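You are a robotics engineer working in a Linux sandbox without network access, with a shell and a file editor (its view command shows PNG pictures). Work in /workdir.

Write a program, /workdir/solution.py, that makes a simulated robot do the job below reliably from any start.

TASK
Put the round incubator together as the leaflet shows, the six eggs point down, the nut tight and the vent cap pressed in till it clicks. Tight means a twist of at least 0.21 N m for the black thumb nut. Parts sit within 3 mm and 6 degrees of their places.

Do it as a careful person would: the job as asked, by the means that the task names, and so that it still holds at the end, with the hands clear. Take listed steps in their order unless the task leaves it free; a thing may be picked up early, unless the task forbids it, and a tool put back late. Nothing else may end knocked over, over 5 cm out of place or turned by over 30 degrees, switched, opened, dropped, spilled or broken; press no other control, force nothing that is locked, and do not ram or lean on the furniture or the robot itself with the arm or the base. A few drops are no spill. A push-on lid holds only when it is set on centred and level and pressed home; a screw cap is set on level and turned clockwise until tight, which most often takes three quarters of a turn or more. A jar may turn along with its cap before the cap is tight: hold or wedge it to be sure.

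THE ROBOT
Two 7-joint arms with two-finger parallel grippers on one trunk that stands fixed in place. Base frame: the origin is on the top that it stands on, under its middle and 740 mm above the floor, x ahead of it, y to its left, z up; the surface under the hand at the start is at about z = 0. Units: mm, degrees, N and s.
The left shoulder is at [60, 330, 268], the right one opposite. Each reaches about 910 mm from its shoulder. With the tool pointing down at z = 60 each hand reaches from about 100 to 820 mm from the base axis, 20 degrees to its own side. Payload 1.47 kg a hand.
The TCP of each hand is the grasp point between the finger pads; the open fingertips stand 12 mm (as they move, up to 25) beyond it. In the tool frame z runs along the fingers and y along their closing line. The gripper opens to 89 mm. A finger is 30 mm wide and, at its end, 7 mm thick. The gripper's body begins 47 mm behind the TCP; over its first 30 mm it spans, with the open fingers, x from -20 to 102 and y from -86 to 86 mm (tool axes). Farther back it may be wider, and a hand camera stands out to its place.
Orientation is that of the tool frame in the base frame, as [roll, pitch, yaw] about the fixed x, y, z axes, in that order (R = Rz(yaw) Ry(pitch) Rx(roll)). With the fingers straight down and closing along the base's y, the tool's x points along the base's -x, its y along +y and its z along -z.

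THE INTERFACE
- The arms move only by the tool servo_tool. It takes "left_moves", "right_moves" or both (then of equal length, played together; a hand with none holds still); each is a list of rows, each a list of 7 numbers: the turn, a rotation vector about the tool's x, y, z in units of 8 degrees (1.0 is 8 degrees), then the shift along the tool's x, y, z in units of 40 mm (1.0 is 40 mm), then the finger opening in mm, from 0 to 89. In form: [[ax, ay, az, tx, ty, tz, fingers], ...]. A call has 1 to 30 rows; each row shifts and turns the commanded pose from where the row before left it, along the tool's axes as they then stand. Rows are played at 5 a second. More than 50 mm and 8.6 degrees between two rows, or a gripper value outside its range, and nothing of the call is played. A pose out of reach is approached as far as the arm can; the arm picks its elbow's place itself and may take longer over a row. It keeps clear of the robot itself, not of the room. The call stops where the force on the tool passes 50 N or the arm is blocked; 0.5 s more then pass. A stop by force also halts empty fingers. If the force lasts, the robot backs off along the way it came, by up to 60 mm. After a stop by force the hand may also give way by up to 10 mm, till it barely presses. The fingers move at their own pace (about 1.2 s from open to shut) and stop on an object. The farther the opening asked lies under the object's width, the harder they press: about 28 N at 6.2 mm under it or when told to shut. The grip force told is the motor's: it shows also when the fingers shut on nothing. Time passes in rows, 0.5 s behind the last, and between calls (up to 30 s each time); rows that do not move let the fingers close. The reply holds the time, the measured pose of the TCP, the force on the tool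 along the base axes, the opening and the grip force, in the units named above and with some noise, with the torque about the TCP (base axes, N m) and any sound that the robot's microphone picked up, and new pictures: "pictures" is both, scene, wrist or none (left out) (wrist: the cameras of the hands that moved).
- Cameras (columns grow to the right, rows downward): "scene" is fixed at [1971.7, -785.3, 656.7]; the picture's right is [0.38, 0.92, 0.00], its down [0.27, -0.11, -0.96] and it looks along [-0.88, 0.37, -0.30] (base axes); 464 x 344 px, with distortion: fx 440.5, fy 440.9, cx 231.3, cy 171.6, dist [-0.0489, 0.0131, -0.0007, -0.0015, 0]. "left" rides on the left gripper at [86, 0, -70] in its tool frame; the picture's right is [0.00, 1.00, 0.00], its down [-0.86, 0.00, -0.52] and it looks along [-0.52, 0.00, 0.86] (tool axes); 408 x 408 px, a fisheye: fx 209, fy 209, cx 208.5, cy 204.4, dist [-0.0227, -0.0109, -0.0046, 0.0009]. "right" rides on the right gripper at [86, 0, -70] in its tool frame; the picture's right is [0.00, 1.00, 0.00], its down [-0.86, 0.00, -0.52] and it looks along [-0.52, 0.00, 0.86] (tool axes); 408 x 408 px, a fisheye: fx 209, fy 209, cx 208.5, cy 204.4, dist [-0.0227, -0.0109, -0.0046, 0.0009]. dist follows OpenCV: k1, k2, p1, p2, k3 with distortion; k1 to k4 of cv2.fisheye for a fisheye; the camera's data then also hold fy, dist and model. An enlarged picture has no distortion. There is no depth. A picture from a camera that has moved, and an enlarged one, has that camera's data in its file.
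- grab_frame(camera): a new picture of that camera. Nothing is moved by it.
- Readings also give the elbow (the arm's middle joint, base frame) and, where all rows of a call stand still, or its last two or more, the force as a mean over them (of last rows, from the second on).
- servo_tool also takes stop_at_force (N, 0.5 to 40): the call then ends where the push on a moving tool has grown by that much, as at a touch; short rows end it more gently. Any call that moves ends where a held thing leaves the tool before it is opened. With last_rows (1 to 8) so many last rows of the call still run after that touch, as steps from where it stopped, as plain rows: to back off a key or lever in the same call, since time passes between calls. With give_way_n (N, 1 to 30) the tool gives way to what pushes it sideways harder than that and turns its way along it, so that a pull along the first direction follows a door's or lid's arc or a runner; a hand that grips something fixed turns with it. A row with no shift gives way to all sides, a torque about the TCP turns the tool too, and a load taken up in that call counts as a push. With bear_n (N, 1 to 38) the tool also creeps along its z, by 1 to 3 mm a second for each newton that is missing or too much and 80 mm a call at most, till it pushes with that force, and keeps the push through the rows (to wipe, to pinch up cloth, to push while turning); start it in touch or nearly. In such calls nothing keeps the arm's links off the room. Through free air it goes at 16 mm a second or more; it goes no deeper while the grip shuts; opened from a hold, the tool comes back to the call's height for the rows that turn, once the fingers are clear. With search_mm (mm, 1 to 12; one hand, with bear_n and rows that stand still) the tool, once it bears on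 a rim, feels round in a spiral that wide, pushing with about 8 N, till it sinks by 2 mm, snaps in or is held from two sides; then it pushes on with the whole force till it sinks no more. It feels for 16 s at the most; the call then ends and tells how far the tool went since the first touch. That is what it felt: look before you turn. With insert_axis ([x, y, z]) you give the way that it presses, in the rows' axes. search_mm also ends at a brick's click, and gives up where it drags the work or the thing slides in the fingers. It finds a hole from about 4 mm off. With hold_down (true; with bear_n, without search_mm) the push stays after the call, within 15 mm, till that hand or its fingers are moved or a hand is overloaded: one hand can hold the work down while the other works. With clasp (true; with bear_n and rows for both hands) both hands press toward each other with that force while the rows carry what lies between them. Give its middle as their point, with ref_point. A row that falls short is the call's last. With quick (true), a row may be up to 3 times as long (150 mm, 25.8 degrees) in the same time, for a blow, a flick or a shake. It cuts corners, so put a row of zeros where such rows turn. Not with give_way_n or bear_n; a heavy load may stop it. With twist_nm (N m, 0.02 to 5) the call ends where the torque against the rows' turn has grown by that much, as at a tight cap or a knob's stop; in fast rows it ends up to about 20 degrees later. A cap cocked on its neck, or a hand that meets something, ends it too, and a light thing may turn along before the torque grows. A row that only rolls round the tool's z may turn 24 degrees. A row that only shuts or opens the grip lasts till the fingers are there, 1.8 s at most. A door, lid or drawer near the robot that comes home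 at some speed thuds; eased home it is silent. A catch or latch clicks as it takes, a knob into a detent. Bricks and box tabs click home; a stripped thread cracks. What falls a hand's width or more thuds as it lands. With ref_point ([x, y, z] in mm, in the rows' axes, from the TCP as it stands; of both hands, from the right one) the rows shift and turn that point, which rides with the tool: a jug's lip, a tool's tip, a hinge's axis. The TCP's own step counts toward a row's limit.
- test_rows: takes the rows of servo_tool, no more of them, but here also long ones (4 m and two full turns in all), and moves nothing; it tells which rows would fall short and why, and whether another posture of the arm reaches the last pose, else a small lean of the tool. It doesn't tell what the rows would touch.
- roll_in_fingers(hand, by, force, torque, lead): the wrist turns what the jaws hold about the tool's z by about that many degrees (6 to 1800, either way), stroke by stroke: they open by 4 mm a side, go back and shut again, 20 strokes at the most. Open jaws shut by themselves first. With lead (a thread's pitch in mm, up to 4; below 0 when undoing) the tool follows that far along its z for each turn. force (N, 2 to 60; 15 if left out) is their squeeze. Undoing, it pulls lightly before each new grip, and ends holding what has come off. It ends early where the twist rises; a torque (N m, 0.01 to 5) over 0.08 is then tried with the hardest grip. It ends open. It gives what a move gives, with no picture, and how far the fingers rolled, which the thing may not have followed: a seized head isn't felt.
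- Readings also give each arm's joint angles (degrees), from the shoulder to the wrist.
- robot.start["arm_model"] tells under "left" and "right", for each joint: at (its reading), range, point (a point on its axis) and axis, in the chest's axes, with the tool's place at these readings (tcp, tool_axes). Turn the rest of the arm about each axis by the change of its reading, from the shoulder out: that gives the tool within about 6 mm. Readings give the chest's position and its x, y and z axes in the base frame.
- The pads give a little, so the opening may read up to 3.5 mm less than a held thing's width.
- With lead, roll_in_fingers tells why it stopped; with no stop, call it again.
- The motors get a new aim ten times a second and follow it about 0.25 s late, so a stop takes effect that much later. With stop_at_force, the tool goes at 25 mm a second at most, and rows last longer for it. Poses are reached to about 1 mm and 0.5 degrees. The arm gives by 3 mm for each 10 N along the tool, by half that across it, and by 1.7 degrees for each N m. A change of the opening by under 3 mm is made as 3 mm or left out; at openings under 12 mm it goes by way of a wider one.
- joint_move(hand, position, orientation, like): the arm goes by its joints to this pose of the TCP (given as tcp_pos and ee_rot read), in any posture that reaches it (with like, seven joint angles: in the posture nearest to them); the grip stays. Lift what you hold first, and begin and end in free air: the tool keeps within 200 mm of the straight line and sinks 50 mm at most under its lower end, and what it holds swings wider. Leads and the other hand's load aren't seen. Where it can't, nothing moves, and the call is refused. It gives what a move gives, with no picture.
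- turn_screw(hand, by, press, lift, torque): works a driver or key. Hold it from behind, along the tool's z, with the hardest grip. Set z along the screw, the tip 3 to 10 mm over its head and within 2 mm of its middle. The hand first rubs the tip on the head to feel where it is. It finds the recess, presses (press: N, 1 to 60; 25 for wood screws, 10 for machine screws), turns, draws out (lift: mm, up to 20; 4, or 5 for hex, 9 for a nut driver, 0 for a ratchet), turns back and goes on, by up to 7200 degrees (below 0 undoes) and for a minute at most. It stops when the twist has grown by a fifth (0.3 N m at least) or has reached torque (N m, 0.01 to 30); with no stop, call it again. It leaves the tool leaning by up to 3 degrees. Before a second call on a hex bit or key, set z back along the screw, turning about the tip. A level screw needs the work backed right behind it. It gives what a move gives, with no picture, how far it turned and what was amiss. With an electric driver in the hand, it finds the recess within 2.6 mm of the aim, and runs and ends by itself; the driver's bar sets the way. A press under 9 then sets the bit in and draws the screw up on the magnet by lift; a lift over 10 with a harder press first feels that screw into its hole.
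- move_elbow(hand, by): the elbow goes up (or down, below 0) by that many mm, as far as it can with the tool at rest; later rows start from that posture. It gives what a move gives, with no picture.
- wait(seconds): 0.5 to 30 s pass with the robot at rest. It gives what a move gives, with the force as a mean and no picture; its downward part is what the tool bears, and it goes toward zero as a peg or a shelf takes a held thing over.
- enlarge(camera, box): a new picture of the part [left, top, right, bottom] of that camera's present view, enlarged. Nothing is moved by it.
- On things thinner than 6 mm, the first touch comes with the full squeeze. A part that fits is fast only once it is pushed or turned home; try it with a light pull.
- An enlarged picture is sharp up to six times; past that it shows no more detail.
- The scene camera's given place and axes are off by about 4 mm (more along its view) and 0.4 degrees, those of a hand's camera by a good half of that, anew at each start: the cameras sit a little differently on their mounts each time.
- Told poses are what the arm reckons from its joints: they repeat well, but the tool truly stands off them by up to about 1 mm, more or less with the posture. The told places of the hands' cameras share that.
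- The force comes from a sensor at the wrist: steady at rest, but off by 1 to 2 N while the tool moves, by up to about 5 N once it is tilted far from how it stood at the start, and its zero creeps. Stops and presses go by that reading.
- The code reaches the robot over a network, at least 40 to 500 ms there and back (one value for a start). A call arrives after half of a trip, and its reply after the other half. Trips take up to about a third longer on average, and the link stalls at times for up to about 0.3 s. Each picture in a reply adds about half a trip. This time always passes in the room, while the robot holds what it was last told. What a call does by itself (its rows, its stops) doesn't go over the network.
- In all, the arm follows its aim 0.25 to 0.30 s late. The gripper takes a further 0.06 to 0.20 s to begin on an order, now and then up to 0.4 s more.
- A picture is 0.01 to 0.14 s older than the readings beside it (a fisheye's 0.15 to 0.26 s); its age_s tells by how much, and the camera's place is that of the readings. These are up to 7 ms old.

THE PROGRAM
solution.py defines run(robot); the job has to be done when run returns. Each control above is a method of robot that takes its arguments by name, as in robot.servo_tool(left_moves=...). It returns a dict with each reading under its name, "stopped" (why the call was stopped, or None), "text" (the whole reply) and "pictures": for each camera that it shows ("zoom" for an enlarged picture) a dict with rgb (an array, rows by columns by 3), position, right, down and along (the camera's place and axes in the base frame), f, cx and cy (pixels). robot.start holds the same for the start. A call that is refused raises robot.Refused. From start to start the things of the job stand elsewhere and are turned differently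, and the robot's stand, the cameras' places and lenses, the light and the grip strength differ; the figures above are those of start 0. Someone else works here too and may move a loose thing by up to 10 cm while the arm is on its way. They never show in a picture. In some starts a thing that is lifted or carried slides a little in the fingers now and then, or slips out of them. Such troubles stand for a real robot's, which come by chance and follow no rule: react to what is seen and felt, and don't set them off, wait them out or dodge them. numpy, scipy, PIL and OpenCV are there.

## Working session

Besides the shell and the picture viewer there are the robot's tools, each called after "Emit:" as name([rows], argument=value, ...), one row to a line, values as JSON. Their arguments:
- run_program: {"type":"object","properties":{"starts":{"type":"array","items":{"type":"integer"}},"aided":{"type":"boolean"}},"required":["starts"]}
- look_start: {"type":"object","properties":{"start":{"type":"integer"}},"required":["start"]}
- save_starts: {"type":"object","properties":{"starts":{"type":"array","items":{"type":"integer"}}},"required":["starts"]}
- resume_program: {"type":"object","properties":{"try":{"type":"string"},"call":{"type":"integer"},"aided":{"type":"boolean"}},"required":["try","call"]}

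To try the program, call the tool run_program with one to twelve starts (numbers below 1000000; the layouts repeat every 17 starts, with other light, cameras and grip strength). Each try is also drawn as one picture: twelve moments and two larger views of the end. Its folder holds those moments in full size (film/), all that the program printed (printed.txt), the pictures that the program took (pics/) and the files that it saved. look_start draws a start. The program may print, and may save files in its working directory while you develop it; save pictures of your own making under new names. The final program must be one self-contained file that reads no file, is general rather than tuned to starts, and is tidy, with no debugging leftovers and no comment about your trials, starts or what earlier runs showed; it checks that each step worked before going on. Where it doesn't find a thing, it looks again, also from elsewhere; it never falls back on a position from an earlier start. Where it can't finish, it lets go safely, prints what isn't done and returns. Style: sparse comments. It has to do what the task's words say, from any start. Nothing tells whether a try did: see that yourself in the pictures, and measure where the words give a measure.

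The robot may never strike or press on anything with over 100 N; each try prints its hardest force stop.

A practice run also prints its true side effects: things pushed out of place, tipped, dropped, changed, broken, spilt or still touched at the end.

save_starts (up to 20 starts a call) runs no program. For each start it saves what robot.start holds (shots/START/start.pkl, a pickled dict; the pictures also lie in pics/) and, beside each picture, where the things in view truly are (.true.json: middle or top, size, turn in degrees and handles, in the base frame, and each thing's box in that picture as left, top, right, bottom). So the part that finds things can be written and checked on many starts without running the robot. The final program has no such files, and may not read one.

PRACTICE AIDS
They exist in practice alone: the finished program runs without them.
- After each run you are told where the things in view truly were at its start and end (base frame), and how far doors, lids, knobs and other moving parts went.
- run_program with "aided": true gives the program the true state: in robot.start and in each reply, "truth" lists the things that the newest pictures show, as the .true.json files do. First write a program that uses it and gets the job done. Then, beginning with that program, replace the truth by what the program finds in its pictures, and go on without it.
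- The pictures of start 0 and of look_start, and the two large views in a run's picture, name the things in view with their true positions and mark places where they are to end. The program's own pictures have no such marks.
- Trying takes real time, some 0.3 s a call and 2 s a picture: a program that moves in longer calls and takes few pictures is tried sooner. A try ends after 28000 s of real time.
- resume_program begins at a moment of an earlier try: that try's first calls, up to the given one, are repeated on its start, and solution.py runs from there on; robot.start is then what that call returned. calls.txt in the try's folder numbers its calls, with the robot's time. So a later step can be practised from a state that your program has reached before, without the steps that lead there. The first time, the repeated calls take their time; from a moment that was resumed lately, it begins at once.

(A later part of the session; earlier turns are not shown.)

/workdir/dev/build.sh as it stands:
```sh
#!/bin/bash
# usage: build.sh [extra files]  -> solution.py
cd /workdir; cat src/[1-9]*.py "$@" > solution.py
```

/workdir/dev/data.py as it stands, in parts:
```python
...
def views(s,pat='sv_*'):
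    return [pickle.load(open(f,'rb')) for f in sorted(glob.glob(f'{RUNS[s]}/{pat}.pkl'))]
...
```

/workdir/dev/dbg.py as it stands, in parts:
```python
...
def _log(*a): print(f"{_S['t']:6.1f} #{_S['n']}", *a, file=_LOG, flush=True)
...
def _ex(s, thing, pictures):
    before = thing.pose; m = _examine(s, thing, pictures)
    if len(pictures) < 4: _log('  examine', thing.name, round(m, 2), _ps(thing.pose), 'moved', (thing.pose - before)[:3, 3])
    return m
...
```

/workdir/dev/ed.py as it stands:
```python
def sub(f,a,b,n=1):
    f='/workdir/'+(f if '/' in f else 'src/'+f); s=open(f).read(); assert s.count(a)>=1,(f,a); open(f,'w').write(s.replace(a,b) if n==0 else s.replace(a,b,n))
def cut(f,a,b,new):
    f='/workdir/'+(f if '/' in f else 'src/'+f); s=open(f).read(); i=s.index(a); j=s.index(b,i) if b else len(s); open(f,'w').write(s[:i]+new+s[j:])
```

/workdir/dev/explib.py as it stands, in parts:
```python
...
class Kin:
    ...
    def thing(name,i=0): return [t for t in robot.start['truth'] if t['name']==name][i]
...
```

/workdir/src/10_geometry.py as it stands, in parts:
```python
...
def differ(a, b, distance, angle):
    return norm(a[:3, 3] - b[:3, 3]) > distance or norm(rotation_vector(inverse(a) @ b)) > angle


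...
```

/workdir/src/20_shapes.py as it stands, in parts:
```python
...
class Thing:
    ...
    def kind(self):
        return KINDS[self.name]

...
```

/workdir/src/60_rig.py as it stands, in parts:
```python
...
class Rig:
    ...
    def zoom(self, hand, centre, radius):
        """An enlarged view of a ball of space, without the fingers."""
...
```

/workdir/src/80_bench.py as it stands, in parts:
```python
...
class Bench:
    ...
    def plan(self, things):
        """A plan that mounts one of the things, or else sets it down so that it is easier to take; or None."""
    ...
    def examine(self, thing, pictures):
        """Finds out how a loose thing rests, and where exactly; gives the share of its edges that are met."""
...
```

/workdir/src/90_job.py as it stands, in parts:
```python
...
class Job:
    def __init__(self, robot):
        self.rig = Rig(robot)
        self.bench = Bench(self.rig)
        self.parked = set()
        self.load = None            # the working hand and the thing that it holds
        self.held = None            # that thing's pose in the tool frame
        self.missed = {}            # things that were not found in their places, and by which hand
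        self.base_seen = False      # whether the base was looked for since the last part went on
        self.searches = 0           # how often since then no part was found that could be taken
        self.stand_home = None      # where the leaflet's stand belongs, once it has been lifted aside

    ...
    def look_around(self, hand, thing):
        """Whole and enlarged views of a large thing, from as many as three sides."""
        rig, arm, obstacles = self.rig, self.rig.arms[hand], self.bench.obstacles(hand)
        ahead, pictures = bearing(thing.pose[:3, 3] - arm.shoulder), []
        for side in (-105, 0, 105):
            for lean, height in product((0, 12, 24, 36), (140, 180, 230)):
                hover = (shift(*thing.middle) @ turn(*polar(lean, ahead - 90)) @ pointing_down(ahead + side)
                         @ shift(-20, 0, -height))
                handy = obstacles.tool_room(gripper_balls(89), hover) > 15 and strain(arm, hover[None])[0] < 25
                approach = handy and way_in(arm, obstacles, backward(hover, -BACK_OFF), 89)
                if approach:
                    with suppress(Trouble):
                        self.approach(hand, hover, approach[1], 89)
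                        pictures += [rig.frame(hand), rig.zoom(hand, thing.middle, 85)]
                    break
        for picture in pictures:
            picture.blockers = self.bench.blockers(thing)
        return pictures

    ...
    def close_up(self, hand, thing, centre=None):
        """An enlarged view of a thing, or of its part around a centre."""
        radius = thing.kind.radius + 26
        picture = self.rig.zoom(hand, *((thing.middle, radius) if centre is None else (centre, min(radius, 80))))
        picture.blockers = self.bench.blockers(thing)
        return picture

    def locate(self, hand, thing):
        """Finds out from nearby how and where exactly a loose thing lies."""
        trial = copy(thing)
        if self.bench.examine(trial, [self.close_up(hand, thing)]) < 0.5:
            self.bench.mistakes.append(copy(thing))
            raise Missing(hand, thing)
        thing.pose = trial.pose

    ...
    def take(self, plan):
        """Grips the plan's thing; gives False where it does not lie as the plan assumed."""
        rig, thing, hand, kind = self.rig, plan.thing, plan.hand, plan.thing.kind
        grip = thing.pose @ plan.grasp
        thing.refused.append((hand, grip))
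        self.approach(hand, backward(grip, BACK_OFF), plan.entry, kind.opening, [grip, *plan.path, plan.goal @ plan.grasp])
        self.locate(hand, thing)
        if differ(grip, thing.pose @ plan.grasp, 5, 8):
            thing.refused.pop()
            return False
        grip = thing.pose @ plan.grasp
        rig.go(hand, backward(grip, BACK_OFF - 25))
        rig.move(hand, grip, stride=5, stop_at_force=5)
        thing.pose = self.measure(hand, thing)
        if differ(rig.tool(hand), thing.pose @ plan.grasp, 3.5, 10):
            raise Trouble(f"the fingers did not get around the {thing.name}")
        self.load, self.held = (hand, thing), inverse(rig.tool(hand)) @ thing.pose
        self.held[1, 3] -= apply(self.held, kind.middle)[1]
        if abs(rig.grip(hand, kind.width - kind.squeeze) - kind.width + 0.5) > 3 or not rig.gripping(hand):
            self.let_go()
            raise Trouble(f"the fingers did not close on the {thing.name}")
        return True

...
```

```bash
cd /workdir; python - <<'E'
import sys; sys.path.insert(0,'dev')
from ed import *
sub('src/90_job.py','''        self.base_seen = False      #''','''        self.side_views = {}        # of things that have fallen over and were not touched since
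        self.base_seen = False      #''')
sub('src/90_job.py','"""Whole and enlarged views of a large thing, from as many as three sides."""','"""Whole and enlarged views of a thing, from as many as three sides."""')
sub('src/90_job.py','rig.zoom(hand, thing.middle, 85)]','rig.zoom(hand, thing.middle, min(thing.kind.radius + 30, 85))]')
sub('src/90_job.py','''    def locate(self, hand, thing):
        """Finds out from nearby how and where exactly a loose thing lies."""
        trial = copy(thing)
        if self.bench.examine(trial, [self.close_up(hand, thing)]) < 0.5:
''','''    def locate(self, thing, hand, pictures):
        """Finds out from close views how and where exactly a loose thing lies."""
        trial = copy(thing)
        if self.bench.examine(trial, pictures) < 0.5:
''')
sub('src/90_job.py','''        self.locate(hand, thing)
        if differ(grip, thing.pose @ plan.grasp, 5, 8):
            thing.refused.pop()
            return False
''','''        views = self.side_views.pop(thing, []) + [self.close_up(hand, thing)]
        self.locate(thing, hand, views)
        doubtful = thing.stance != "upright" and len(views) == 1
        if doubtful:
            views += self.look_around(hand, thing)[1::2]
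            self.locate(thing, hand, views)
        if doubtful or differ(grip, thing.pose @ plan.grasp, 5, 8):
            thing.refused.pop()
            self.side_views[thing] = views[:4] * (thing.stance != "upright")
            return False
''')
sub('src/90_job.py','def locate(self, thing, hand, pictures)','def locate(self, hand, thing, pictures)')
sub('src/90_job.py','self.locate(thing, hand, views)','self.locate(hand, thing, views)',0)
sub('dev/dbg.py',"if len(pictures) < 4: _log('  examine'","if len(pictures) < 7: _log('  examine', len(pictures)")
E
dev/build.sh dev/dbg.py; python -c "import solution"; cat dev/t8.py | head -40
```

```text
from pics import *
import time,sys
from t2 import true_things
class FakeRig:
    def __init__(s,st): s.arms={h:Arm(st['arm_model'][h],st) for h in HANDS}
def bench_of(s):
    P,e=load(s); T=true_things(s); st=pickle.load(open(RUNS[s]+'/start.pkl','rb'))
    P=[p for p in P if p.name!='sv_scene' and p.name[-1] not in '01']
    b=Bench(FakeRig(st)); b.table=Table(P); b.stand=find_stand(P,b.table)
    for k,L in T.items():
        for t in L:
            if k=='leaflet': continue
            c=np.array(t['centre'],float)
            if k=='base': p=shift(*(c[:2]-polar(8,t['yaw']-90)[:2]))@turn(z=t['yaw']-90)
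            elif t['tilt']>5: p=shift(*c)@turn(z={1:135,12:60}.get(s,0))@turn(y=t['tilt'])@shift(z=-27.5)
            else: p=shift(*c[:2],max(0,t['foot_top_z'][0]))@turn(z=t['yaw'])
            b.things.append(Thing(k,p))
    return b
if __name__=='__main__':
  for s in map(int,sys.argv[1:]):
    b=bench_of(s); line=f'{s}: '; t0=time.time()
    for k in SEATS:
        n=0
        while (loose:=[t for t in b.named(k) if t.seat is None]) and n<12:
            n+=1; t1=time.time()
            p=b.plan(loose)
            if not p:
                line+=f'[FAIL {k} {[t.pose[:2,3].round() for t in loose]} {time.time()-t1:.0f}s] '
                for t in loose: b.things.remove(t)
                break
            t=p.thing; tool=t.pose@p.grasp
            line+=f"{k[:3]}{p.hand[0].upper()}{np.sign(tool[2,0])*lean_of(tool):.0f}{'' if p.final else '>'+str(p.goal[:2,3].round())}{'(%ds)'%(time.time()-t1) if time.time()-t1>2 else ''} "
            t.pose=p.goal
            if p.final: t.seat=inverse(b.base.pose)@p.goal
    print(line,round(time.time()-t0))
```

Emit:
run_program(starts=[12,171,176,172,170,173,174,175,177,178,179,182], aided=true)

```text
start 12: the program ran to its end; ended at 1150 s after 563 calls; force stops 0; side effects: none; picture: runs/049_start12/film.png
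truly, at the start (base frame, mm): round incubator base middle [480.0, 53.0, 46.0], turned -180.0 degrees; water pot middle [713.0, 205.0, 13.0], turned -124.0 degrees; water pot middle [844.0, 64.0, 13.0], turned -106.0 degrees; water pot middle [912.0, 165.0, 13.0], turned -39.0 degrees; egg carousel middle [687.0, -21.0, 17.0], turned 91.0 degrees; hatching egg middle [394.0, 226.0, 27.0], turned -177.0 degrees; hatching egg middle [417.0, -132.0, 27.0], turned -41.0 degrees; hatching egg middle [150.0, 68.0, 31.0], turned 174.0 degrees; hatching egg middle [469.0, 219.0, 27.0], turned -76.0 degrees; hatching egg middle [500.0, -136.0, 27.0], turned -101.0 degrees; hatching egg middle [301.0, 267.0, 21.0], turned 97.0 degrees; clear dome middle [260.0, -90.0, 48.0], turned -180.0 degrees; black thumb nut middle [681.0, 310.0, 9.0], turned -74.0 degrees; vent cap middle [802.0, -194.0, 13.0], turned -138.0 degrees; leaflet middle [472.0, -308.0, 133.0], turned -178.0 degrees; hatching egg holder middle [219.0, 95.0, 13.0], turned 174.0 degrees
truly, at the end (base frame, mm): round incubator base middle [480.0, 53.0, 46.0], turned -180.0 degrees; egg carousel middle [480.0, 45.0, 59.0], turned 120.0 degrees; hatching egg middle [510.0, 95.0, 73.0], turned -144.0 degrees; hatching egg middle [539.0, 45.0, 73.0], turned -42.0 degrees; hatching egg middle [422.0, 45.0, 73.0], turned 176.0 degrees; hatching egg middle [451.0, 95.0, 73.0], turned -93.0 degrees; hatching egg middle [452.0, -6.0, 73.0], turned -101.0 degrees; hatching egg middle [510.0, -5.0, 73.0], turned -122.0 degrees; clear dome middle [481.0, 45.0, 96.0], turned -180.0 degrees; black thumb nut middle [480.0, 45.0, 85.0], turned -119.0 degrees; vent cap middle [481.0, 45.0, 146.0], turned -107.0 degrees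; leaflet middle [472.0, -308.0, 133.0], turned -178.0 degrees
the pot is not where it was expected
[ 0.    0.   -0.04  0.09  0.02  0.2   0.29  0.25  0.29  0.37  0.39]
the egg does not sit in the fingers as it should
The incubator is put together.

start 171: the program ran to its end; ended at 788 s after 365 calls; force stops 0; side effects: none; picture: runs/049_start171/film.png
truly, at the start (base frame, mm): round incubator base middle [474.0, 48.0, 46.0], turned 180.0 degrees; water pot middle [687.0, 176.0, 13.0], turned -77.0 degrees; water pot middle [605.0, -39.0, 13.0], turned -179.0 degrees; water pot middle [618.0, 110.0, 13.0], turned 161.0 degrees; egg carousel middle [795.0, -38.0, 17.0], turned 121.0 degrees; hatching egg middle [648.0, -46.0, 21.0], turned -64.0 degrees; hatching egg middle [97.0, 103.0, 27.0], turned 49.0 degrees; hatching egg middle [151.0, 216.0, 27.0], turned 109.0 degrees; hatching egg middle [311.0, 156.0, 32.0], turned 176.0 degrees; hatching egg middle [415.0, 266.0, 27.0], turned -23.0 degrees; hatching egg middle [297.0, 225.0, 27.0], turned -80.0 degrees; clear dome middle [277.0, -36.0, 48.0], turned -151.0 degrees; black thumb nut middle [713.0, 355.0, 9.0], turned 148.0 degrees; vent cap middle [810.0, 127.0, 13.0], turned 0.0 degrees; hatching egg holder middle [242.0, 132.0, 13.0], turned 174.0 degrees
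truly, at the end (base frame, mm): round incubator base middle [474.0, 48.0, 46.0], turned 180.0 degrees; egg carousel middle [473.0, 40.0, 59.0], turned 120.0 degrees; hatching egg middle [648.0, -46.0, 21.0], turned -64.0 degrees; hatching egg middle [97.0, 103.0, 27.0], turned 49.0 degrees; hatching egg middle [151.0, 216.0, 27.0], turned 109.0 degrees; hatching egg middle [311.0, 156.0, 32.0], turned 176.0 degrees; hatching egg middle [415.0, 266.0, 27.0], turned -23.0 degrees; hatching egg middle [297.0, 225.0, 27.0], turned -80.0 degrees; clear dome middle [277.0, -36.0, 48.0], turned -151.0 degrees; black thumb nut middle [474.0, 40.0, 86.0], turned 58.0 degrees; vent cap middle [810.0, 127.0, 13.0], turned 0.0 degrees
the pot is not where it was expected
[0.   0.   0.   0.   0.01 0.01 0.04 0.03 0.04 0.03 0.05 0.04 0.04 0.03 0.04 0.03 0.04 0.02 0.03 0.03 0.   0.05 0.02]
the nut is not where it was expected
the nut is not where it was expected
the nut is not where it was expected
the nut is not where it was expected
the nut is not where it was expected
Not done: tighten the nut; put the eggs in; put the dome on; put the cap in; press the cap home

start 176: the program ran to its end; ended at 1299 s after 609 calls; force stops 0; side effects: none; picture: runs/049_start176/film.png
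truly, at the start (base frame, mm): round incubator base middle [435.0, 85.0, 46.0], turned -172.0 degrees; water pot middle [595.0, 241.0, 13.0], turned 170.0 degrees; water pot middle [502.0, -127.0, 13.0], turned 63.0 degrees; water pot middle [898.0, 190.0, 13.0], turned -161.0 degrees; egg carousel middle [654.0, -11.0, 17.0], turned 179.0 degrees; hatching egg middle [412.0, -94.0, 27.0], turned 115.0 degrees; hatching egg middle [171.0, 58.0, 31.0], turned 179.0 degrees; hatching egg middle [350.0, 323.0, 27.0], turned -56.0 degrees; hatching egg middle [238.0, 123.0, 31.0], turned 179.0 degrees; hatching egg middle [177.0, 303.0, 27.0], turned -39.0 degrees; hatching egg middle [256.0, 319.0, 27.0], turned -48.0 degrees; clear dome middle [210.0, -90.0, 48.0], turned -180.0 degrees; black thumb nut middle [781.0, 136.0, 9.0], turned -108.0 degrees; vent cap middle [669.0, 275.0, 13.0], turned 100.0 degrees; hatching egg holder middle [172.0, 91.0, 13.0], turned 179.0 degrees; leaflet middle [857.0, 8.0, 149.0], turned 46.0 degrees
truly, at the end (base frame, mm): round incubator base middle [435.0, 85.0, 46.0], turned -172.0 degrees; egg carousel middle [436.0, 77.0, 59.0], turned -172.0 degrees; hatching egg middle [414.0, 24.0, 73.0], turned 122.0 degrees; hatching egg middle [494.0, 84.0, 73.0], turned -143.0 degrees; hatching egg middle [458.0, 130.0, 73.0], turned -34.0 degrees; hatching egg middle [379.0, 69.0, 73.0], turned -174.0 degrees; hatching egg middle [472.0, 31.0, 73.0], turned 12.0 degrees; hatching egg middle [401.0, 123.0, 73.0], turned 5.0 degrees; clear dome middle [436.0, 77.0, 96.0], turned 173.0 degrees; black thumb nut middle [436.0, 77.0, 85.0], turned -150.0 degrees; vent cap middle [436.0, 77.0, 146.0], turned 78.0 degrees
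[ 0.    0.   -0.03  0.05  0.1   0.28  0.21  0.25  0.35  0.35]
The incubator is put together.

start 172: the simulator could not run this start; take another

start 170: the program ran to its end; ended at 1309 s after 715 calls; force stops 0; side effects: ri hatch5 broken; picture: runs/049_start170/film.png
truly, at the start (base frame, mm): round incubator base middle [420.0, -53.0, 46.0], turned 0.0 degrees; water pot middle [429.0, 99.0, 13.0], turned -82.0 degrees; water pot middle [416.0, -295.0, 13.0], turned 166.0 degrees; water pot middle [52.0, 111.0, 13.0], turned 13.0 degrees; egg carousel middle [181.0, -25.0, 17.0], turned -7.0 degrees; hatching egg middle [589.0, -67.0, 31.0], turned 0.0 degrees; hatching egg middle [672.0, -195.0, 27.0], turned 57.0 degrees; hatching egg middle [517.0, -274.0, 27.0], turned -169.0 degrees; hatching egg middle [802.0, -112.0, 27.0], turned -90.0 degrees; hatching egg middle [692.0, -321.0, 27.0], turned 13.0 degrees; hatching egg middle [425.0, -220.0, 27.0], turned -91.0 degrees; clear dome middle [634.0, 80.0, 48.0], turned -1.0 degrees; black thumb nut middle [328.0, -311.0, 9.0], turned 57.0 degrees; vent cap middle [48.0, -239.0, 13.0], turned 148.0 degrees; hatching egg holder middle [655.0, -100.0, 13.0], turned 0.0 degrees; leaflet middle [423.0, 314.0, 133.0], turned 0.0 degrees
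truly, at the end (base frame, mm): round incubator base middle [420.0, -53.0, 46.0], turned 0.0 degrees; egg carousel middle [420.0, -44.0, 59.0], turned -60.0 degrees; hatching egg middle [478.0, -44.0, 73.0], turned 0.0 degrees; hatching egg middle [391.0, 6.0, 73.0], turned 118.0 degrees; hatching egg middle [391.0, -94.0, 73.0], turned -139.0 degrees; hatching egg middle [362.0, -45.0, 73.0], turned -30.0 degrees; hatching egg middle [449.0, -94.0, 73.0], turned 28.0 degrees; hatching egg middle [2104.0, -10905.0, -60713.0], turned -80.0 degrees; clear dome middle [634.0, 80.0, 48.0], turned -1.0 degrees; black thumb nut middle [420.0, -45.0, 85.0], turned 74.0 degrees; vent cap middle [48.0, -239.0, 13.0], turned 148.0 degrees; leaflet middle [424.0, 335.0, 133.0], turned -1.0 degrees
the pot is not where it was expected
[ 0.    0.    0.    0.01 -0.01  0.19  0.26  0.29  0.28  0.32  0.38]
the right hand did not get through: stopped in row 9 (right hand): the held thing left the tool; the commanded pose is now the measured one
the egg is not where it was expected
the egg is not where it was expected
the egg is not where it was expected
Not done: put the eggs in; put the dome on; put the cap in; press the cap home

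start 173: the simulator could not run this start; take another

start 174: the simulator could not run this start; take another

start 175: the program ran to its end; ended at 1264 s after 503 calls; force stops 0; side effects: none; picture: runs/049_start175/film.png
truly, at the start (base frame, mm): round incubator base middle [480.0, 53.0, 46.0], turned -180.0 degrees; water pot middle [357.0, 218.0, 13.0], turned -73.0 degrees; water pot middle [572.0, 261.0, 13.0], turned -156.0 degrees; water pot middle [746.0, 133.0, 13.0], turned 8.0 degrees; egg carousel middle [823.0, -28.0, 17.0], turned -67.0 degrees; hatching egg middle [459.0, -96.0, 27.0], turned 11.0 degrees; hatching egg middle [475.0, 277.0, 27.0], turned -92.0 degrees; hatching egg middle [224.0, 337.0, 27.0], turned 115.0 degrees; hatching egg middle [306.0, 129.0, 31.0], turned -179.0 degrees; hatching egg middle [131.0, 141.0, 27.0], turned 84.0 degrees; hatching egg middle [403.0, 292.0, 27.0], turned 27.0 degrees; clear dome middle [250.0, -96.0, 48.0], turned 172.0 degrees; black thumb nut middle [848.0, 124.0, 9.0], turned 61.0 degrees; vent cap middle [647.0, 156.0, 13.0], turned 19.0 degrees; leaflet middle [590.0, -253.0, 133.0], turned 180.0 degrees; hatching egg holder middle [240.0, 95.0, 13.0], turned -179.0 degrees
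truly, at the end (base frame, mm): round incubator base middle [480.0, 53.0, 46.0], turned 180.0 degrees; egg carousel middle [479.0, 45.0, 59.0], turned -60.0 degrees; hatching egg middle [451.0, -5.0, 73.0], turned 11.0 degrees; hatching egg middle [537.0, 45.0, 73.0], turned -143.0 degrees; hatching egg middle [421.0, 44.0, 73.0], turned 10.0 degrees; hatching egg middle [451.0, 95.0, 73.0], turned -179.0 degrees; hatching egg middle [509.0, -6.0, 73.0], turned 133.0 degrees; hatching egg middle [509.0, 95.0, 73.0], turned 42.0 degrees; clear dome middle [479.0, 47.0, 96.0], turned 180.0 degrees; black thumb nut middle [480.0, 45.0, 85.0], turned 39.0 degrees; vent cap middle [479.0, 47.0, 146.0], turned 4.0 degrees; leaflet middle [590.0, -253.0, 133.0], turned 180.0 degrees
[ 0.    0.   -0.02  0.07 -0.01  0.33  0.35]
the left hand did not get through: stopped in row 13 (left hand): the held thing left the tool; the commanded pose is now the measured one
the egg is not where it was expected
The incubator is put together.

start 177: the program did not end by itself; ended at 43 s after 41 calls; force stops 0; side effects: none; picture: runs/049_start177/film.png
truly, at the start (base frame, mm): round incubator base middle [380.0, 53.0, 46.0], turned -180.0 degrees; water pot middle [760.0, 37.0, 13.0], turned 32.0 degrees; water pot middle [414.0, 212.0, 13.0], turned -80.0 degrees; water pot middle [553.0, 299.0, 13.0], turned -170.0 degrees; egg carousel middle [614.0, 30.0, 17.0], turned 175.0 degrees; hatching egg middle [339.0, 223.0, 27.0], turned -148.0 degrees; hatching egg middle [145.0, 67.0, 31.0], turned -180.0 degrees; hatching egg middle [442.0, -123.0, 27.0], turned 70.0 degrees; hatching egg middle [499.0, 212.0, 27.0], turned -81.0 degrees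; hatching egg middle [226.0, 244.0, 27.0], turned -68.0 degrees; hatching egg middle [62.0, 184.0, 27.0], turned 136.0 degrees; clear dome middle [166.0, -86.0, 48.0], turned 178.0 degrees; black thumb nut middle [741.0, 206.0, 9.0], turned -134.0 degrees; vent cap middle [846.0, 8.0, 13.0], turned -7.0 degrees; leaflet middle [400.0, -331.0, 133.0], turned 180.0 degrees
truly, at the end (base frame, mm): round incubator base middle [380.0, 53.0, 46.0], turned -180.0 degrees; water pot middle [760.0, 37.0, 13.0], turned 32.0 degrees; water pot middle [414.0, 212.0, 13.0], turned -80.0 degrees; water pot middle [553.0, 299.0, 13.0], turned -170.0 degrees; egg carousel middle [614.0, 30.0, 17.0], turned 175.0 degrees; hatching egg middle [339.0, 223.0, 27.0], turned -148.0 degrees; hatching egg middle [145.0, 67.0, 31.0], turned -180.0 degrees; hatching egg middle [442.0, -123.0, 27.0], turned 70.0 degrees; hatching egg middle [499.0, 212.0, 27.0], turned -81.0 degrees; hatching egg middle [226.0, 244.0, 27.0], turned -68.0 degrees; hatching egg middle [62.0, 184.0, 27.0], turned 136.0 degrees; clear dome middle [166.0, -86.0, 48.0], turned 178.0 degrees; black thumb nut middle [741.0, 206.0, 9.0], turned -134.0 degrees; vent cap middle [846.0, 8.0, 13.0], turned -7.0 degrees; leaflet middle [400.0, -331.0, 133.0], turned 180.0 degrees

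start 178: the simulator could not run this start; take another

start 179: the simulator could not run this start; take another

start 182: the simulator could not run this start; take another
```

```bash
cd /workdir; ls runs | grep 049; dmesg 2>/dev/null | tail -5; cat runs/049_start177/printed.txt | tail; tail -5 runs/049_start177/log.txt; ls runs/049_start172 runs/049_start182 2>/dev/null | head; grep -n "END" runs/049*/log.txt; echo; awk '/PLAN nut/{f=1} f' runs/049_start171/log.txt | cut -c1-260 | head -60
```

```text
049_start12
049_start170
049_start171
049_start172
049_start173
049_start174
049_start175
049_start176
049_start177
049_start178
049_start179
049_start182
runs/049_start172:
log.txt
p0007.pkl
p0010.pkl
p0013.pkl
p0016.pkl
p0019.pkl
p0022.pkl
p0026.pkl
p0029.pkl
runs/049_start12/log.txt:277:1149.9 #563 END real 2196
runs/049_start170/log.txt:207:1308.7 #715 END real 2333
runs/049_start171/log.txt:114: 788.0 #365 END real 1602
runs/049_start175/log.txt:245:1264.1 #503 END real 2341
runs/049_start176/log.txt:212:1299.2 #609 END real 2329

 382.8 #217 PLAN nut left [712.  355.8   0. ] tilt 0.0 yaw 0.0 lean 0 heading 0 -> [476.1  39.4  82. ] tilt 0.0 yaw -30.2 final
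 396.1 #223   examine 1 nut 0.85 [710.3 354.7   0. ] tilt 0.0 yaw 0.0 moved [-1.66 -1.17  0.  ]
 401.4 #226   measure nut [0.89 0.88] [710.1 354.6   0. ] tilt 0.0 yaw 0.0 moved [-0.26 -0.08  0.  ]
 404.2 #227   take True 30.8 20.5
 410.3 #228       truth black thumb nut [476.0, 39.0, 121.0] tilt 1 yaw 117.0
 410.3 #229   hold [0.9] [ 0.25 -0.93 -0.   -0.   -0.46 -0.  ] width 30.8
 410.3 #230   measure carousel [0.25 0.88] [471.2  41.6  42. ] tilt 0.0 yaw -0.6 moved [-5.02  1.9   0.  ]
 413.1 #231       truth black thumb nut [473.0, 41.0, 121.0] tilt 1 yaw 117.0
 415.2 #232       truth black thumb nut [472.0, 41.0, 103.0] tilt 0 yaw 117.0
 421.1 #236     servo_tool {'stop_at_force': 4.5} stopped: stopped in row 6 (left hand): touch heard: None
 421.1 #236       truth black thumb nut [474.0, 40.0, 91.0] tilt 0 yaw 116.0
 421.1 #236   lower [ 1.17 -0.65  1.51] [ 3.3 -0.2  0.5]
 424.3 #239   measure nut [0.8 0.8] [471.3  40.9  82. ] tilt 0.6 yaw -30.6 moved [-1.1  -0.02  0.  ]
 426.6 #242   measure nut [0.9 0.9] [471.4  41.   82. ] tilt 0.0 yaw -30.6 moved [-0.94  0.08  0.  ]
 525.3 #245       truth black thumb nut [474.0, 40.0, 87.0] tilt 0 yaw 118.0
 586.9 #246     roll_in_fingers {'hand': 'left', 'by': 720, 'force': 20, 'torque': 0.1, 'lead': 1.0} stopped: the grip shut on nothing heard: None
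 625.2 #271   tighten False
 632.1 #275   find_base True [471.9  40.6   0. ] tilt 0.0 yaw 89.2
 632.1 #275   find_again nut [471.9  40.6  86.5] tilt 0.0 yaw 89.2
 638.4 #279   measure FAILED nut [0.43 0.38]
 638.4 #279 !! tighten the nut is not where it was expected
 647.1 #283   find_base True [471.6  42.4   0. ] tilt 0.0 yaw 89.3
 647.1 #283   find_again nut [471.6  42.4  86.5] tilt 0.0 yaw 89.3
 651.7 #287   measure FAILED nut [0.42 0.45]
 651.7 #287 !! tighten the nut is not where it was expected
 659.3 #291   find_base True [471.7  42.6   0. ] tilt 0.0 yaw 89.2
 659.3 #291   find_again nut [471.7  42.6  86.5] tilt 0.0 yaw 89.2
 663.7 #295   measure FAILED nut [0.39 0.39]
 663.7 #295 !! tighten the nut is not where it was expected
 671.4 #299   find_base True [471.5  42.5   0. ] tilt 0.0 yaw 89.3
 671.4 #299   find_again nut [471.5  42.5  86.5] tilt 0.0 yaw 89.3
 676.2 #303   measure FAILED nut [0.36 0.42]
 676.2 #303 !! tighten the nut is not where it was expected
 684.0 #307   find_base True [471.8  42.5   0. ] tilt 0.0 yaw 89.2
 684.0 #307   find_again nut [471.8  42.5  86.5] tilt 0.0 yaw 89.2
 688.7 #311   measure FAILED nut [0.42 0.39]
 688.7 #311 !! tighten the nut is not where it was expected
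 696.2 #315   find_base True [471.6  42.4   0. ] tilt 0.0 yaw 89.2
 696.2 #315   find_again nut [471.6  42.4  86.5] tilt 0.0 yaw 89.2
 696.2 #315 STAND 34 [ 805.8 -342.1    1. ] tilt 0.7 yaw -179.0 ('right', array([ -0.,  53., 265.]), 53, '[ 799.2 -246.1    0. ] tilt 0.0 yaw 135.2')
 718.9 #322       truth leaflet [796.0, -243.0, 149.0] tilt 1 yaw 135.0
 721.6 #323     servo_tool {'stop_at_force': 3} stopped: stopped in row 9 (right hand): touch heard: None
 721.6 #323       truth leaflet [799.0, -244.0, 133.0] tilt 0 yaw 136.0
 776.0 #364 stock [('base', [472.0, 42.0], 0), ('carousel', [472.0, 42.0], 0), ('pot', [426.0, 17.0], 0), ('pot', [516.0, 16.0], 0), ('pot', [472.0, 94.0], 0), ('nut', [472.0, 42.0], 0), ('dome', [277.0, -34.0], 0), ('holder', [241.0, 134.0], 0), ('cap', [808.
 788.0 #365 END real 1602
```

```bash
cd /workdir; grep -n "!!\|PLAN\|heard\|truth hatch" runs/049_start170/log.txt | cut -c1-230 | sed -n 1,90p
```

```text
6: 113.4 #74     servo_tool {'stop_at_force': 3} stopped: stopped in row 10 (left hand): touch heard: None
8: 162.9 #114 PLAN pot left [430.7  98.6   0. ] tilt 0.0 yaw 0.0 lean 0 heading -60 -> [376.8 -18.6  13.5] tilt 0.0 yaw 14.7 final
10: 189.9 #121     servo_tool {'stop_at_force': 5} stopped: stopped in row 10 (left hand): touch heard: None
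13: 189.9 #122 !! take the pot is not where it was expected
17: 198.6 #127 PLAN pot left [488.6 108.6   0. ] tilt 0.0 yaw 0.0 lean 0 heading -30 -> [376.8 -18.6  13.5] tilt 0.0 yaw -15.3 final
26: 227.6 #144     servo_tool {'stop_at_force': 4.5} stopped: stopped in row 6 (left hand): touch heard: None
30: 230.3 #147 PLAN pot right [ 417.8 -291.2    0. ] tilt 0.0 yaw 0.0 lean 0 heading 15 -> [420.9 -97.   13.5] tilt 0.0 yaw 59.7 final
33: 242.6 #153 PLAN pot right [ 415.3 -295.9    0. ] tilt 0.0 yaw 0.0 lean 0 heading 0 -> [420.9 -97.   13.5] tilt 0.0 yaw 74.7 final
41: 270.2 #170     servo_tool {'stop_at_force': 4.5} stopped: stopped in row 5 (right hand): touch heard: None
46: 273.1 #173 PLAN pot left [ 55.7 109.4   0. ] tilt 0.0 yaw 0.0 lean 12 heading -60 -> [464.7 -19.8  13.5] tilt 0.0 yaw 75.0 final
55: 315.0 #193     servo_tool {'stop_at_force': 4.5} stopped: stopped in row 7 (left hand): touch heard: None
59: 317.8 #196 PLAN carousel right [182.4 -24.9   0. ] tilt 0.0 yaw -6.6 lean 0 heading 83 -> [420.4 -44.9  42. ] tilt 0.0 yaw -60.2 final
68: 362.5 #215     servo_tool {'stop_at_force': 4.5} stopped: stopped in row 13 (right hand): touch heard: None
72: 365.4 #218 PLAN nut right [ 329.5 -311.7    0. ] tilt 0.0 yaw 0.0 lean 0 heading 0 -> [419.4 -46.1  82. ] tilt 0.0 yaw 30.0 final
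80: 396.8 #236     servo_tool {'stop_at_force': 4.5} stopped: stopped in row 6 (right hand): touch heard: None
86: 573.7 #246     roll_in_fingers {'hand': 'right', 'by': 720, 'force': 20, 'torque': 0.1, 'lead': 1.0} stopped: the twist at the wrist rose to the torque asked for heard: None
90: 599.0 #263 PLAN egg right [591.5 -68.    0. ] tilt 0.0 yaw 0.0 lean 0 heading 30 -> [478.7 -44.2  46. ] tilt 0.0 yaw 0.1 final
94: 616.1 #272       truth hatching egg [478.0, -45.0, 109.0] tilt 5 yaw 0.0
97: 620.3 #276       truth hatching egg [478.0, -44.0, 89.0] tilt 5 yaw 0.0
98: 623.8 #278     servo_tool {'stop_at_force': 3} stopped: stopped in row 8 (right hand): touch heard: None
99: 623.8 #278       truth hatching egg [479.0, -44.0, 74.0] tilt 5 yaw 0.0
101: 625.0 #279       truth hatching egg [478.0, -44.0, 73.0] tilt 0 yaw 0.0
103: 626.4 #281 PLAN egg right [ 426.1 -220.6    0. ] tilt 0.0 yaw 0.0 lean 0 heading 15 -> [390.7 -95.7  46. ] tilt 0.0 yaw 15.1 final
107: 639.4 #289     servo_tool {} stopped: stopped in row 9 (right hand): the held thing left the tool heard: crash
108: 639.4 #289       truth hatching egg [2104.0, -10905.0, -60713.0] tilt 14 yaw -80.0
109: 639.4 #289 !! mount the right hand did not get through: stopped in row 9 (right hand): the held thing left the tool; the commanded pose is now the measured one
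115: 719.4 #346 PLAN egg right [ 399.6 -185.3    0. ] tilt 0.0 yaw 0.0 lean 0 heading 75 -> [390.7 -95.7  46. ] tilt 0.0 yaw -29.9 final
117: 735.2 #350 !! take the egg is not where it was expected
121: 743.6 #354 PLAN egg right [ 518.1 -274.5    0. ] tilt 0.0 yaw 0.0 lean 0 heading 0 -> [390.7 -95.7  46. ] tilt 0.0 yaw 30.1 final
124: 758.1 #362       truth hatching egg [517.0, -275.0, 28.0] tilt 2 yaw -169.0
126: 763.3 #363       truth hatching egg [390.0, -96.0, 109.0] tilt 2 yaw -139.0
129: 767.5 #367       truth hatching egg [391.0, -95.0, 90.0] tilt 2 yaw -139.0
130: 773.5 #371     servo_tool {'stop_at_force': 3} stopped: stopped in row 8 (right hand): touch heard: None
131: 773.5 #371       truth hatching egg [391.0, -94.0, 74.0] tilt 2 yaw -139.0
134: 776.3 #374 PLAN egg right [ 674.1 -194.1    0. ] tilt 0.0 yaw 0.0 lean 0 heading 15 -> [390.7   4.6  46. ] tilt 0.0 yaw 60.1 final
138: 799.3 #384       truth hatching egg [272.0, -102.0, 42.0] tilt 1 yaw 111.0
139: 803.4 #385       truth hatching egg [392.0, 5.0, 109.0] tilt 1 yaw 117.0
142: 807.6 #389       truth hatching egg [391.0, 5.0, 89.0] tilt 1 yaw 118.0
143: 813.6 #393     servo_tool {'stop_at_force': 3} stopped: stopped in row 8 (right hand): touch heard: None
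144: 813.6 #393       truth hatching egg [392.0, 6.0, 73.0] tilt 1 yaw 118.0
147: 816.4 #396 PLAN egg right [ 694.  -321.8    0. ] tilt 0.0 yaw 0.0 lean 0 heading 0 -> [448.8 -95.4  46. ] tilt 0.0 yaw 15.1 final
150: 833.5 #406       truth hatching egg [692.0, -322.0, 28.0] tilt 2 yaw 13.0
152: 838.3 #407       truth hatching egg [449.0, -96.0, 110.0] tilt 2 yaw 28.0
155: 842.8 #411       truth hatching egg [450.0, -94.0, 89.0] tilt 2 yaw 29.0
156: 848.8 #415     servo_tool {'stop_at_force': 3} stopped: stopped in row 8 (right hand): touch heard: None
157: 848.8 #415       truth hatching egg [450.0, -94.0, 74.0] tilt 2 yaw 28.0
160: 851.6 #418 PLAN egg right [ 804.5 -112.2    0. ] tilt 0.0 yaw 0.0 lean 24 heading 15 -> [361.7 -45.5  46. ] tilt 0.0 yaw 60.1 final
164: 874.6 #428       truth hatching egg [392.0, -232.0, 64.0] tilt 1 yaw -67.0
165: 878.2 #429       truth hatching egg [361.0, -47.0, 104.0] tilt 1 yaw -30.0
168: 882.1 #433       truth hatching egg [362.0, -45.0, 89.0] tilt 1 yaw -31.0
169: 887.9 #437     servo_tool {'stop_at_force': 3} stopped: stopped in row 7 (right hand): touch heard: None
170: 887.9 #437       truth hatching egg [363.0, -45.0, 74.0] tilt 1 yaw -30.0
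173: 890.7 #440 !! no plan [('egg', array([ 391.98, -178.8 ,   21.11]))]
175: 939.5 #479 PLAN egg right [ 399.1 -185.1    0. ] tilt 0.0 yaw 0.0 lean 0 heading 75 -> [448.9   5.2  46. ] tilt 0.0 yaw -89.9 final
177: 955.1 #483 !! take the egg is not where it was expected
181: 963.6 #487 PLAN egg right [ 391.7 -182.5    0. ] tilt 0.0 yaw 0.0 lean 0 heading 75 -> [448.9   5.2  46. ] tilt 0.0 yaw -89.9 final
183: 969.6 #491 !! take the egg is not where it was expected
190: 995.6 #508 !! no plan [('egg', array([339.82, -33.14,  46.4 ]))]
196:1101.8 #569     servo_tool {'stop_at_force': 3} stopped: stopped in row 8 (left hand): touch heard: None
199:1150.8 #609 !! no plan []
203:1223.4 #661 !! no plan []
```

```bash
cd /workdir; grep -n "calibrate\|measure" runs/049_start171/log.txt | cut -c1-200 | head -30; sed -n 240,252p runs/049_start171/calls.txt | cut -c1-400; echo; grep -h calibrate runs/049*/log.txt runs/048*/log.txt | cut -c1-200
```

```text
2:  81.6 #54 calibrate right [0.76 0.76 0.76] [ 1.1  -0.69 -1.9  -0.19 -0.16 -0.04] [475.6  39.4   0. ] tilt 0.0 yaw 90.1
3: 103.4 #69 calibrate left [0.75 0.75 0.38] [  1.43   1.5  -10.26   0.08   0.02  -0.02] [471.7  41.5   0. ] tilt 0.0 yaw 89.7
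12: 212.9 #127   measure pot [0.96 0.96] [607. -40.  -0.] tilt 0.0 yaw 0.0 moved [-0.15  0.2  -0.  ]
16: 222.0 #131   measure base [0.36 0.94] [475.6  39.3  -0. ] tilt 0.0 yaw 90.1 moved [ 3.94 -2.2  -0.  ]
22: 236.2 #140   measure pot [0.99 0.99] [430.2  13.4  13.5] tilt 0.1 yaw 45.1 moved [0.18 0.41 0.  ]
27: 254.9 #149   measure FAILED pot [0.06 0.17]
34: 276.0 #161   measure pot [0.91 0.91] [613.8  46.1  -0. ] tilt 0.0 yaw 0.0 moved [ 0.25  0.03 -0.  ]
38: 281.7 #165   measure base [0.31 0.62] [471.2  42.    0. ] tilt 0.0 yaw 89.8 moved [-4.44  2.68  0.  ]
44: 296.1 #174   measure pot [0.97 0.97] [515.5  15.6  13.5] tilt 0.8 yaw -15.2 moved [-1.04  0.14  0.  ]
47: 310.5 #182   measure pot [0.91 0.91] [684.2 176.8   0. ] tilt 0.0 yaw 0.0 moved [0.22 0.07 0.  ]
51: 317.8 #186   measure base [0.75 0.75] [471.4  41.2  -0. ] tilt 0.0 yaw 89.8 moved [ 0.15 -0.84 -0.  ]
56: 331.4 #195   measure pot [0.96 0.96] [470.9  94.3  13.5] tilt 0.7 yaw -60.2 moved [-0.29  0.56  0.  ]
59: 357.5 #204   measure carousel [0.9 0.9] [797.5 -38.5  -0. ] tilt 0.0 yaw 0.9 moved [-0.09 -0.06 -0.  ]
63: 367.0 #208   measure base [0.   0.57] [476.1  39.4  -0. ] tilt 0.0 yaw 89.8 moved [ 4.75 -1.81 -0.  ]
69: 382.8 #217   measure carousel [0.94 0.94] [475.7  39.7  42. ] tilt 0.1 yaw -0.2 moved [-0.55  0.06  0.  ]
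72: 401.4 #226   measure nut [0.89 0.88] [710.1 354.6   0. ] tilt 0.0 yaw 0.0 moved [-0.26 -0.08  0.  ]
76: 410.3 #230   measure carousel [0.25 0.88] [471.2  41.6  42. ] tilt 0.0 yaw -0.6 moved [-5.02  1.9   0.  ]
82: 424.3 #239   measure nut [0.8 0.8] [471.3  40.9  82. ] tilt 0.6 yaw -30.6 moved [-1.1  -0.02  0.  ]
83: 426.6 #242   measure nut [0.9 0.9] [471.4  41.   82. ] tilt 0.0 yaw -30.6 moved [-0.94  0.08  0.  ]
89: 638.4 #279   measure FAILED nut [0.43 0.38]
93: 651.7 #287   measure FAILED nut [0.42 0.45]
97: 663.7 #295   measure FAILED nut [0.39 0.39]
101: 676.2 #303   measure FAILED nut [0.36 0.42]
105: 688.7 #311   measure FAILED nut [0.42 0.39]
240 425.3 s test_rows
241 426.6 s servo_tool
242 427.0 s enlarge
243 430.1 s servo_tool
244 472.9 s roll_in_fingers
245 525.3 s roll_in_fingers
246 586.9 s roll_in_fingers
247 588.0 s servo_tool
248 589.7 s servo_tool
249 591.2 s servo_tool
250 592.7 s servo_tool
251 594.2 s servo_tool
252 595.8 s servo_tool

  88.5 #54 calibrate right [0.72 0.72 0.72] [-0.1  -0.97 -3.15 -0.16 -0.01  0.01] [477.7  46.    0. ] tilt 0.0 yaw 90.1
 118.2 #69 calibrate left [0.73 0.73 0.73] [ 0.26  1.9  -2.48  0.02  0.14 -0.06] [479.9  44.4   0. ] tilt 0.0 yaw 89.8
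  80.7 #54 calibrate right [0.73 0.73 0.73] [ 0.35 -0.37 -2.48  0.12  0.    0.13] [419.7 -46.2   0. ] tilt 0.0 yaw -90.1
 102.6 #69 calibrate left [0.69 0.69 0.69] [-1.13  0.51 -2.24  0.01 -0.24  0.  ] [421.7 -44.8   0. ] tilt 0.0 yaw -90.3
  81.6 #54 calibrate right [0.76 0.76 0.76] [ 1.1  -0.69 -1.9  -0.19 -0.16 -0.04] [475.6  39.4   0. ] tilt 0.0 yaw 90.1
 103.4 #69 calibrate left [0.75 0.75 0.38] [  1.43   1.5  -10.26   0.08   0.02  -0.02] [471.7  41.5   0. ] tilt 0.0 yaw 89.7
 116.0 #56 calibrate right [0.81 0.81 0.81] [-1.17  1.55  1.12  0.07  0.04 -0.11] [479.3  45.    0. ] tilt 0.0 yaw 90.0
 152.7 #71 calibrate left [0.8 0.8 0.8] [ 0.01 -0.06 -3.98  0.12 -0.06 -0.1 ] [480.5  46.    0. ] tilt 0.0 yaw 90.2
  87.3 #54 calibrate right [0.8 0.8 0.8] [ 0.59 -2.55 -0.17  0.06  0.06  0.07] [436.8  75.4   0. ] tilt 0.0 yaw 97.7
 111.2 #69 calibrate left [0.8 0.8 0.8] [ 1.21  2.13 -0.57 -0.05  0.03  0.05] [435.2  78.    0. ] tilt 0.0 yaw 97.3
  79.4 #54 calibrate right [0.8 0.8 0.8] [-1.15 -0.43 -0.83 -0.19  0.08  0.02] [473.6  39.    0. ] tilt 0.0 yaw 90.2
 103.2 #69 calibrate left [0.8 0.8 0.8] [ 2.76  0.16 -2.06 -0.08  0.05 -0.02] [474.9  40.9   0. ] tilt 0.0 yaw 90.2
  75.2 #56 calibrate right [0.7 0.7 0.7] [-0.12 -0.96 -3.02 -0.16  0.04 -0.17] [477.9  46.    0. ] tilt 0.0 yaw 90.3
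  95.1 #71 calibrate left [0.7 0.7 0.7] [ 0.52  1.7  -2.17 -0.05  0.1   0.03] [480.   44.5   0. ] tilt 0.0 yaw 89.7
  88.0 #56 calibrate right [0.77 0.77 0.77] [ 1.73 -1.39  0.35  0.12  0.02 -0.13] [465.3 212.3   0. ] tilt 0.0 yaw -89.0
 112.1 #71 calibrate left [0.79 0.79 0.79] [-0.18  0.73 -1.8   0.02  0.07 -0.02] [465.7 210.6   0. ] tilt 0.0 yaw -89.2
  71.3 #54 calibrate right [0.79 0.79 0.79] [-0.91 -1.06  3.06  0.03  0.13 -0.04] [436.4  77.1   0. ] tilt 0.0 yaw 97.7
  91.9 #69 calibrate left [0.83 0.48 0.83] [-2.84  0.69  6.07 -0.14 -0.25 -0.02] [434.8  76.9   0. ] tilt 0.0 yaw 97.7
```

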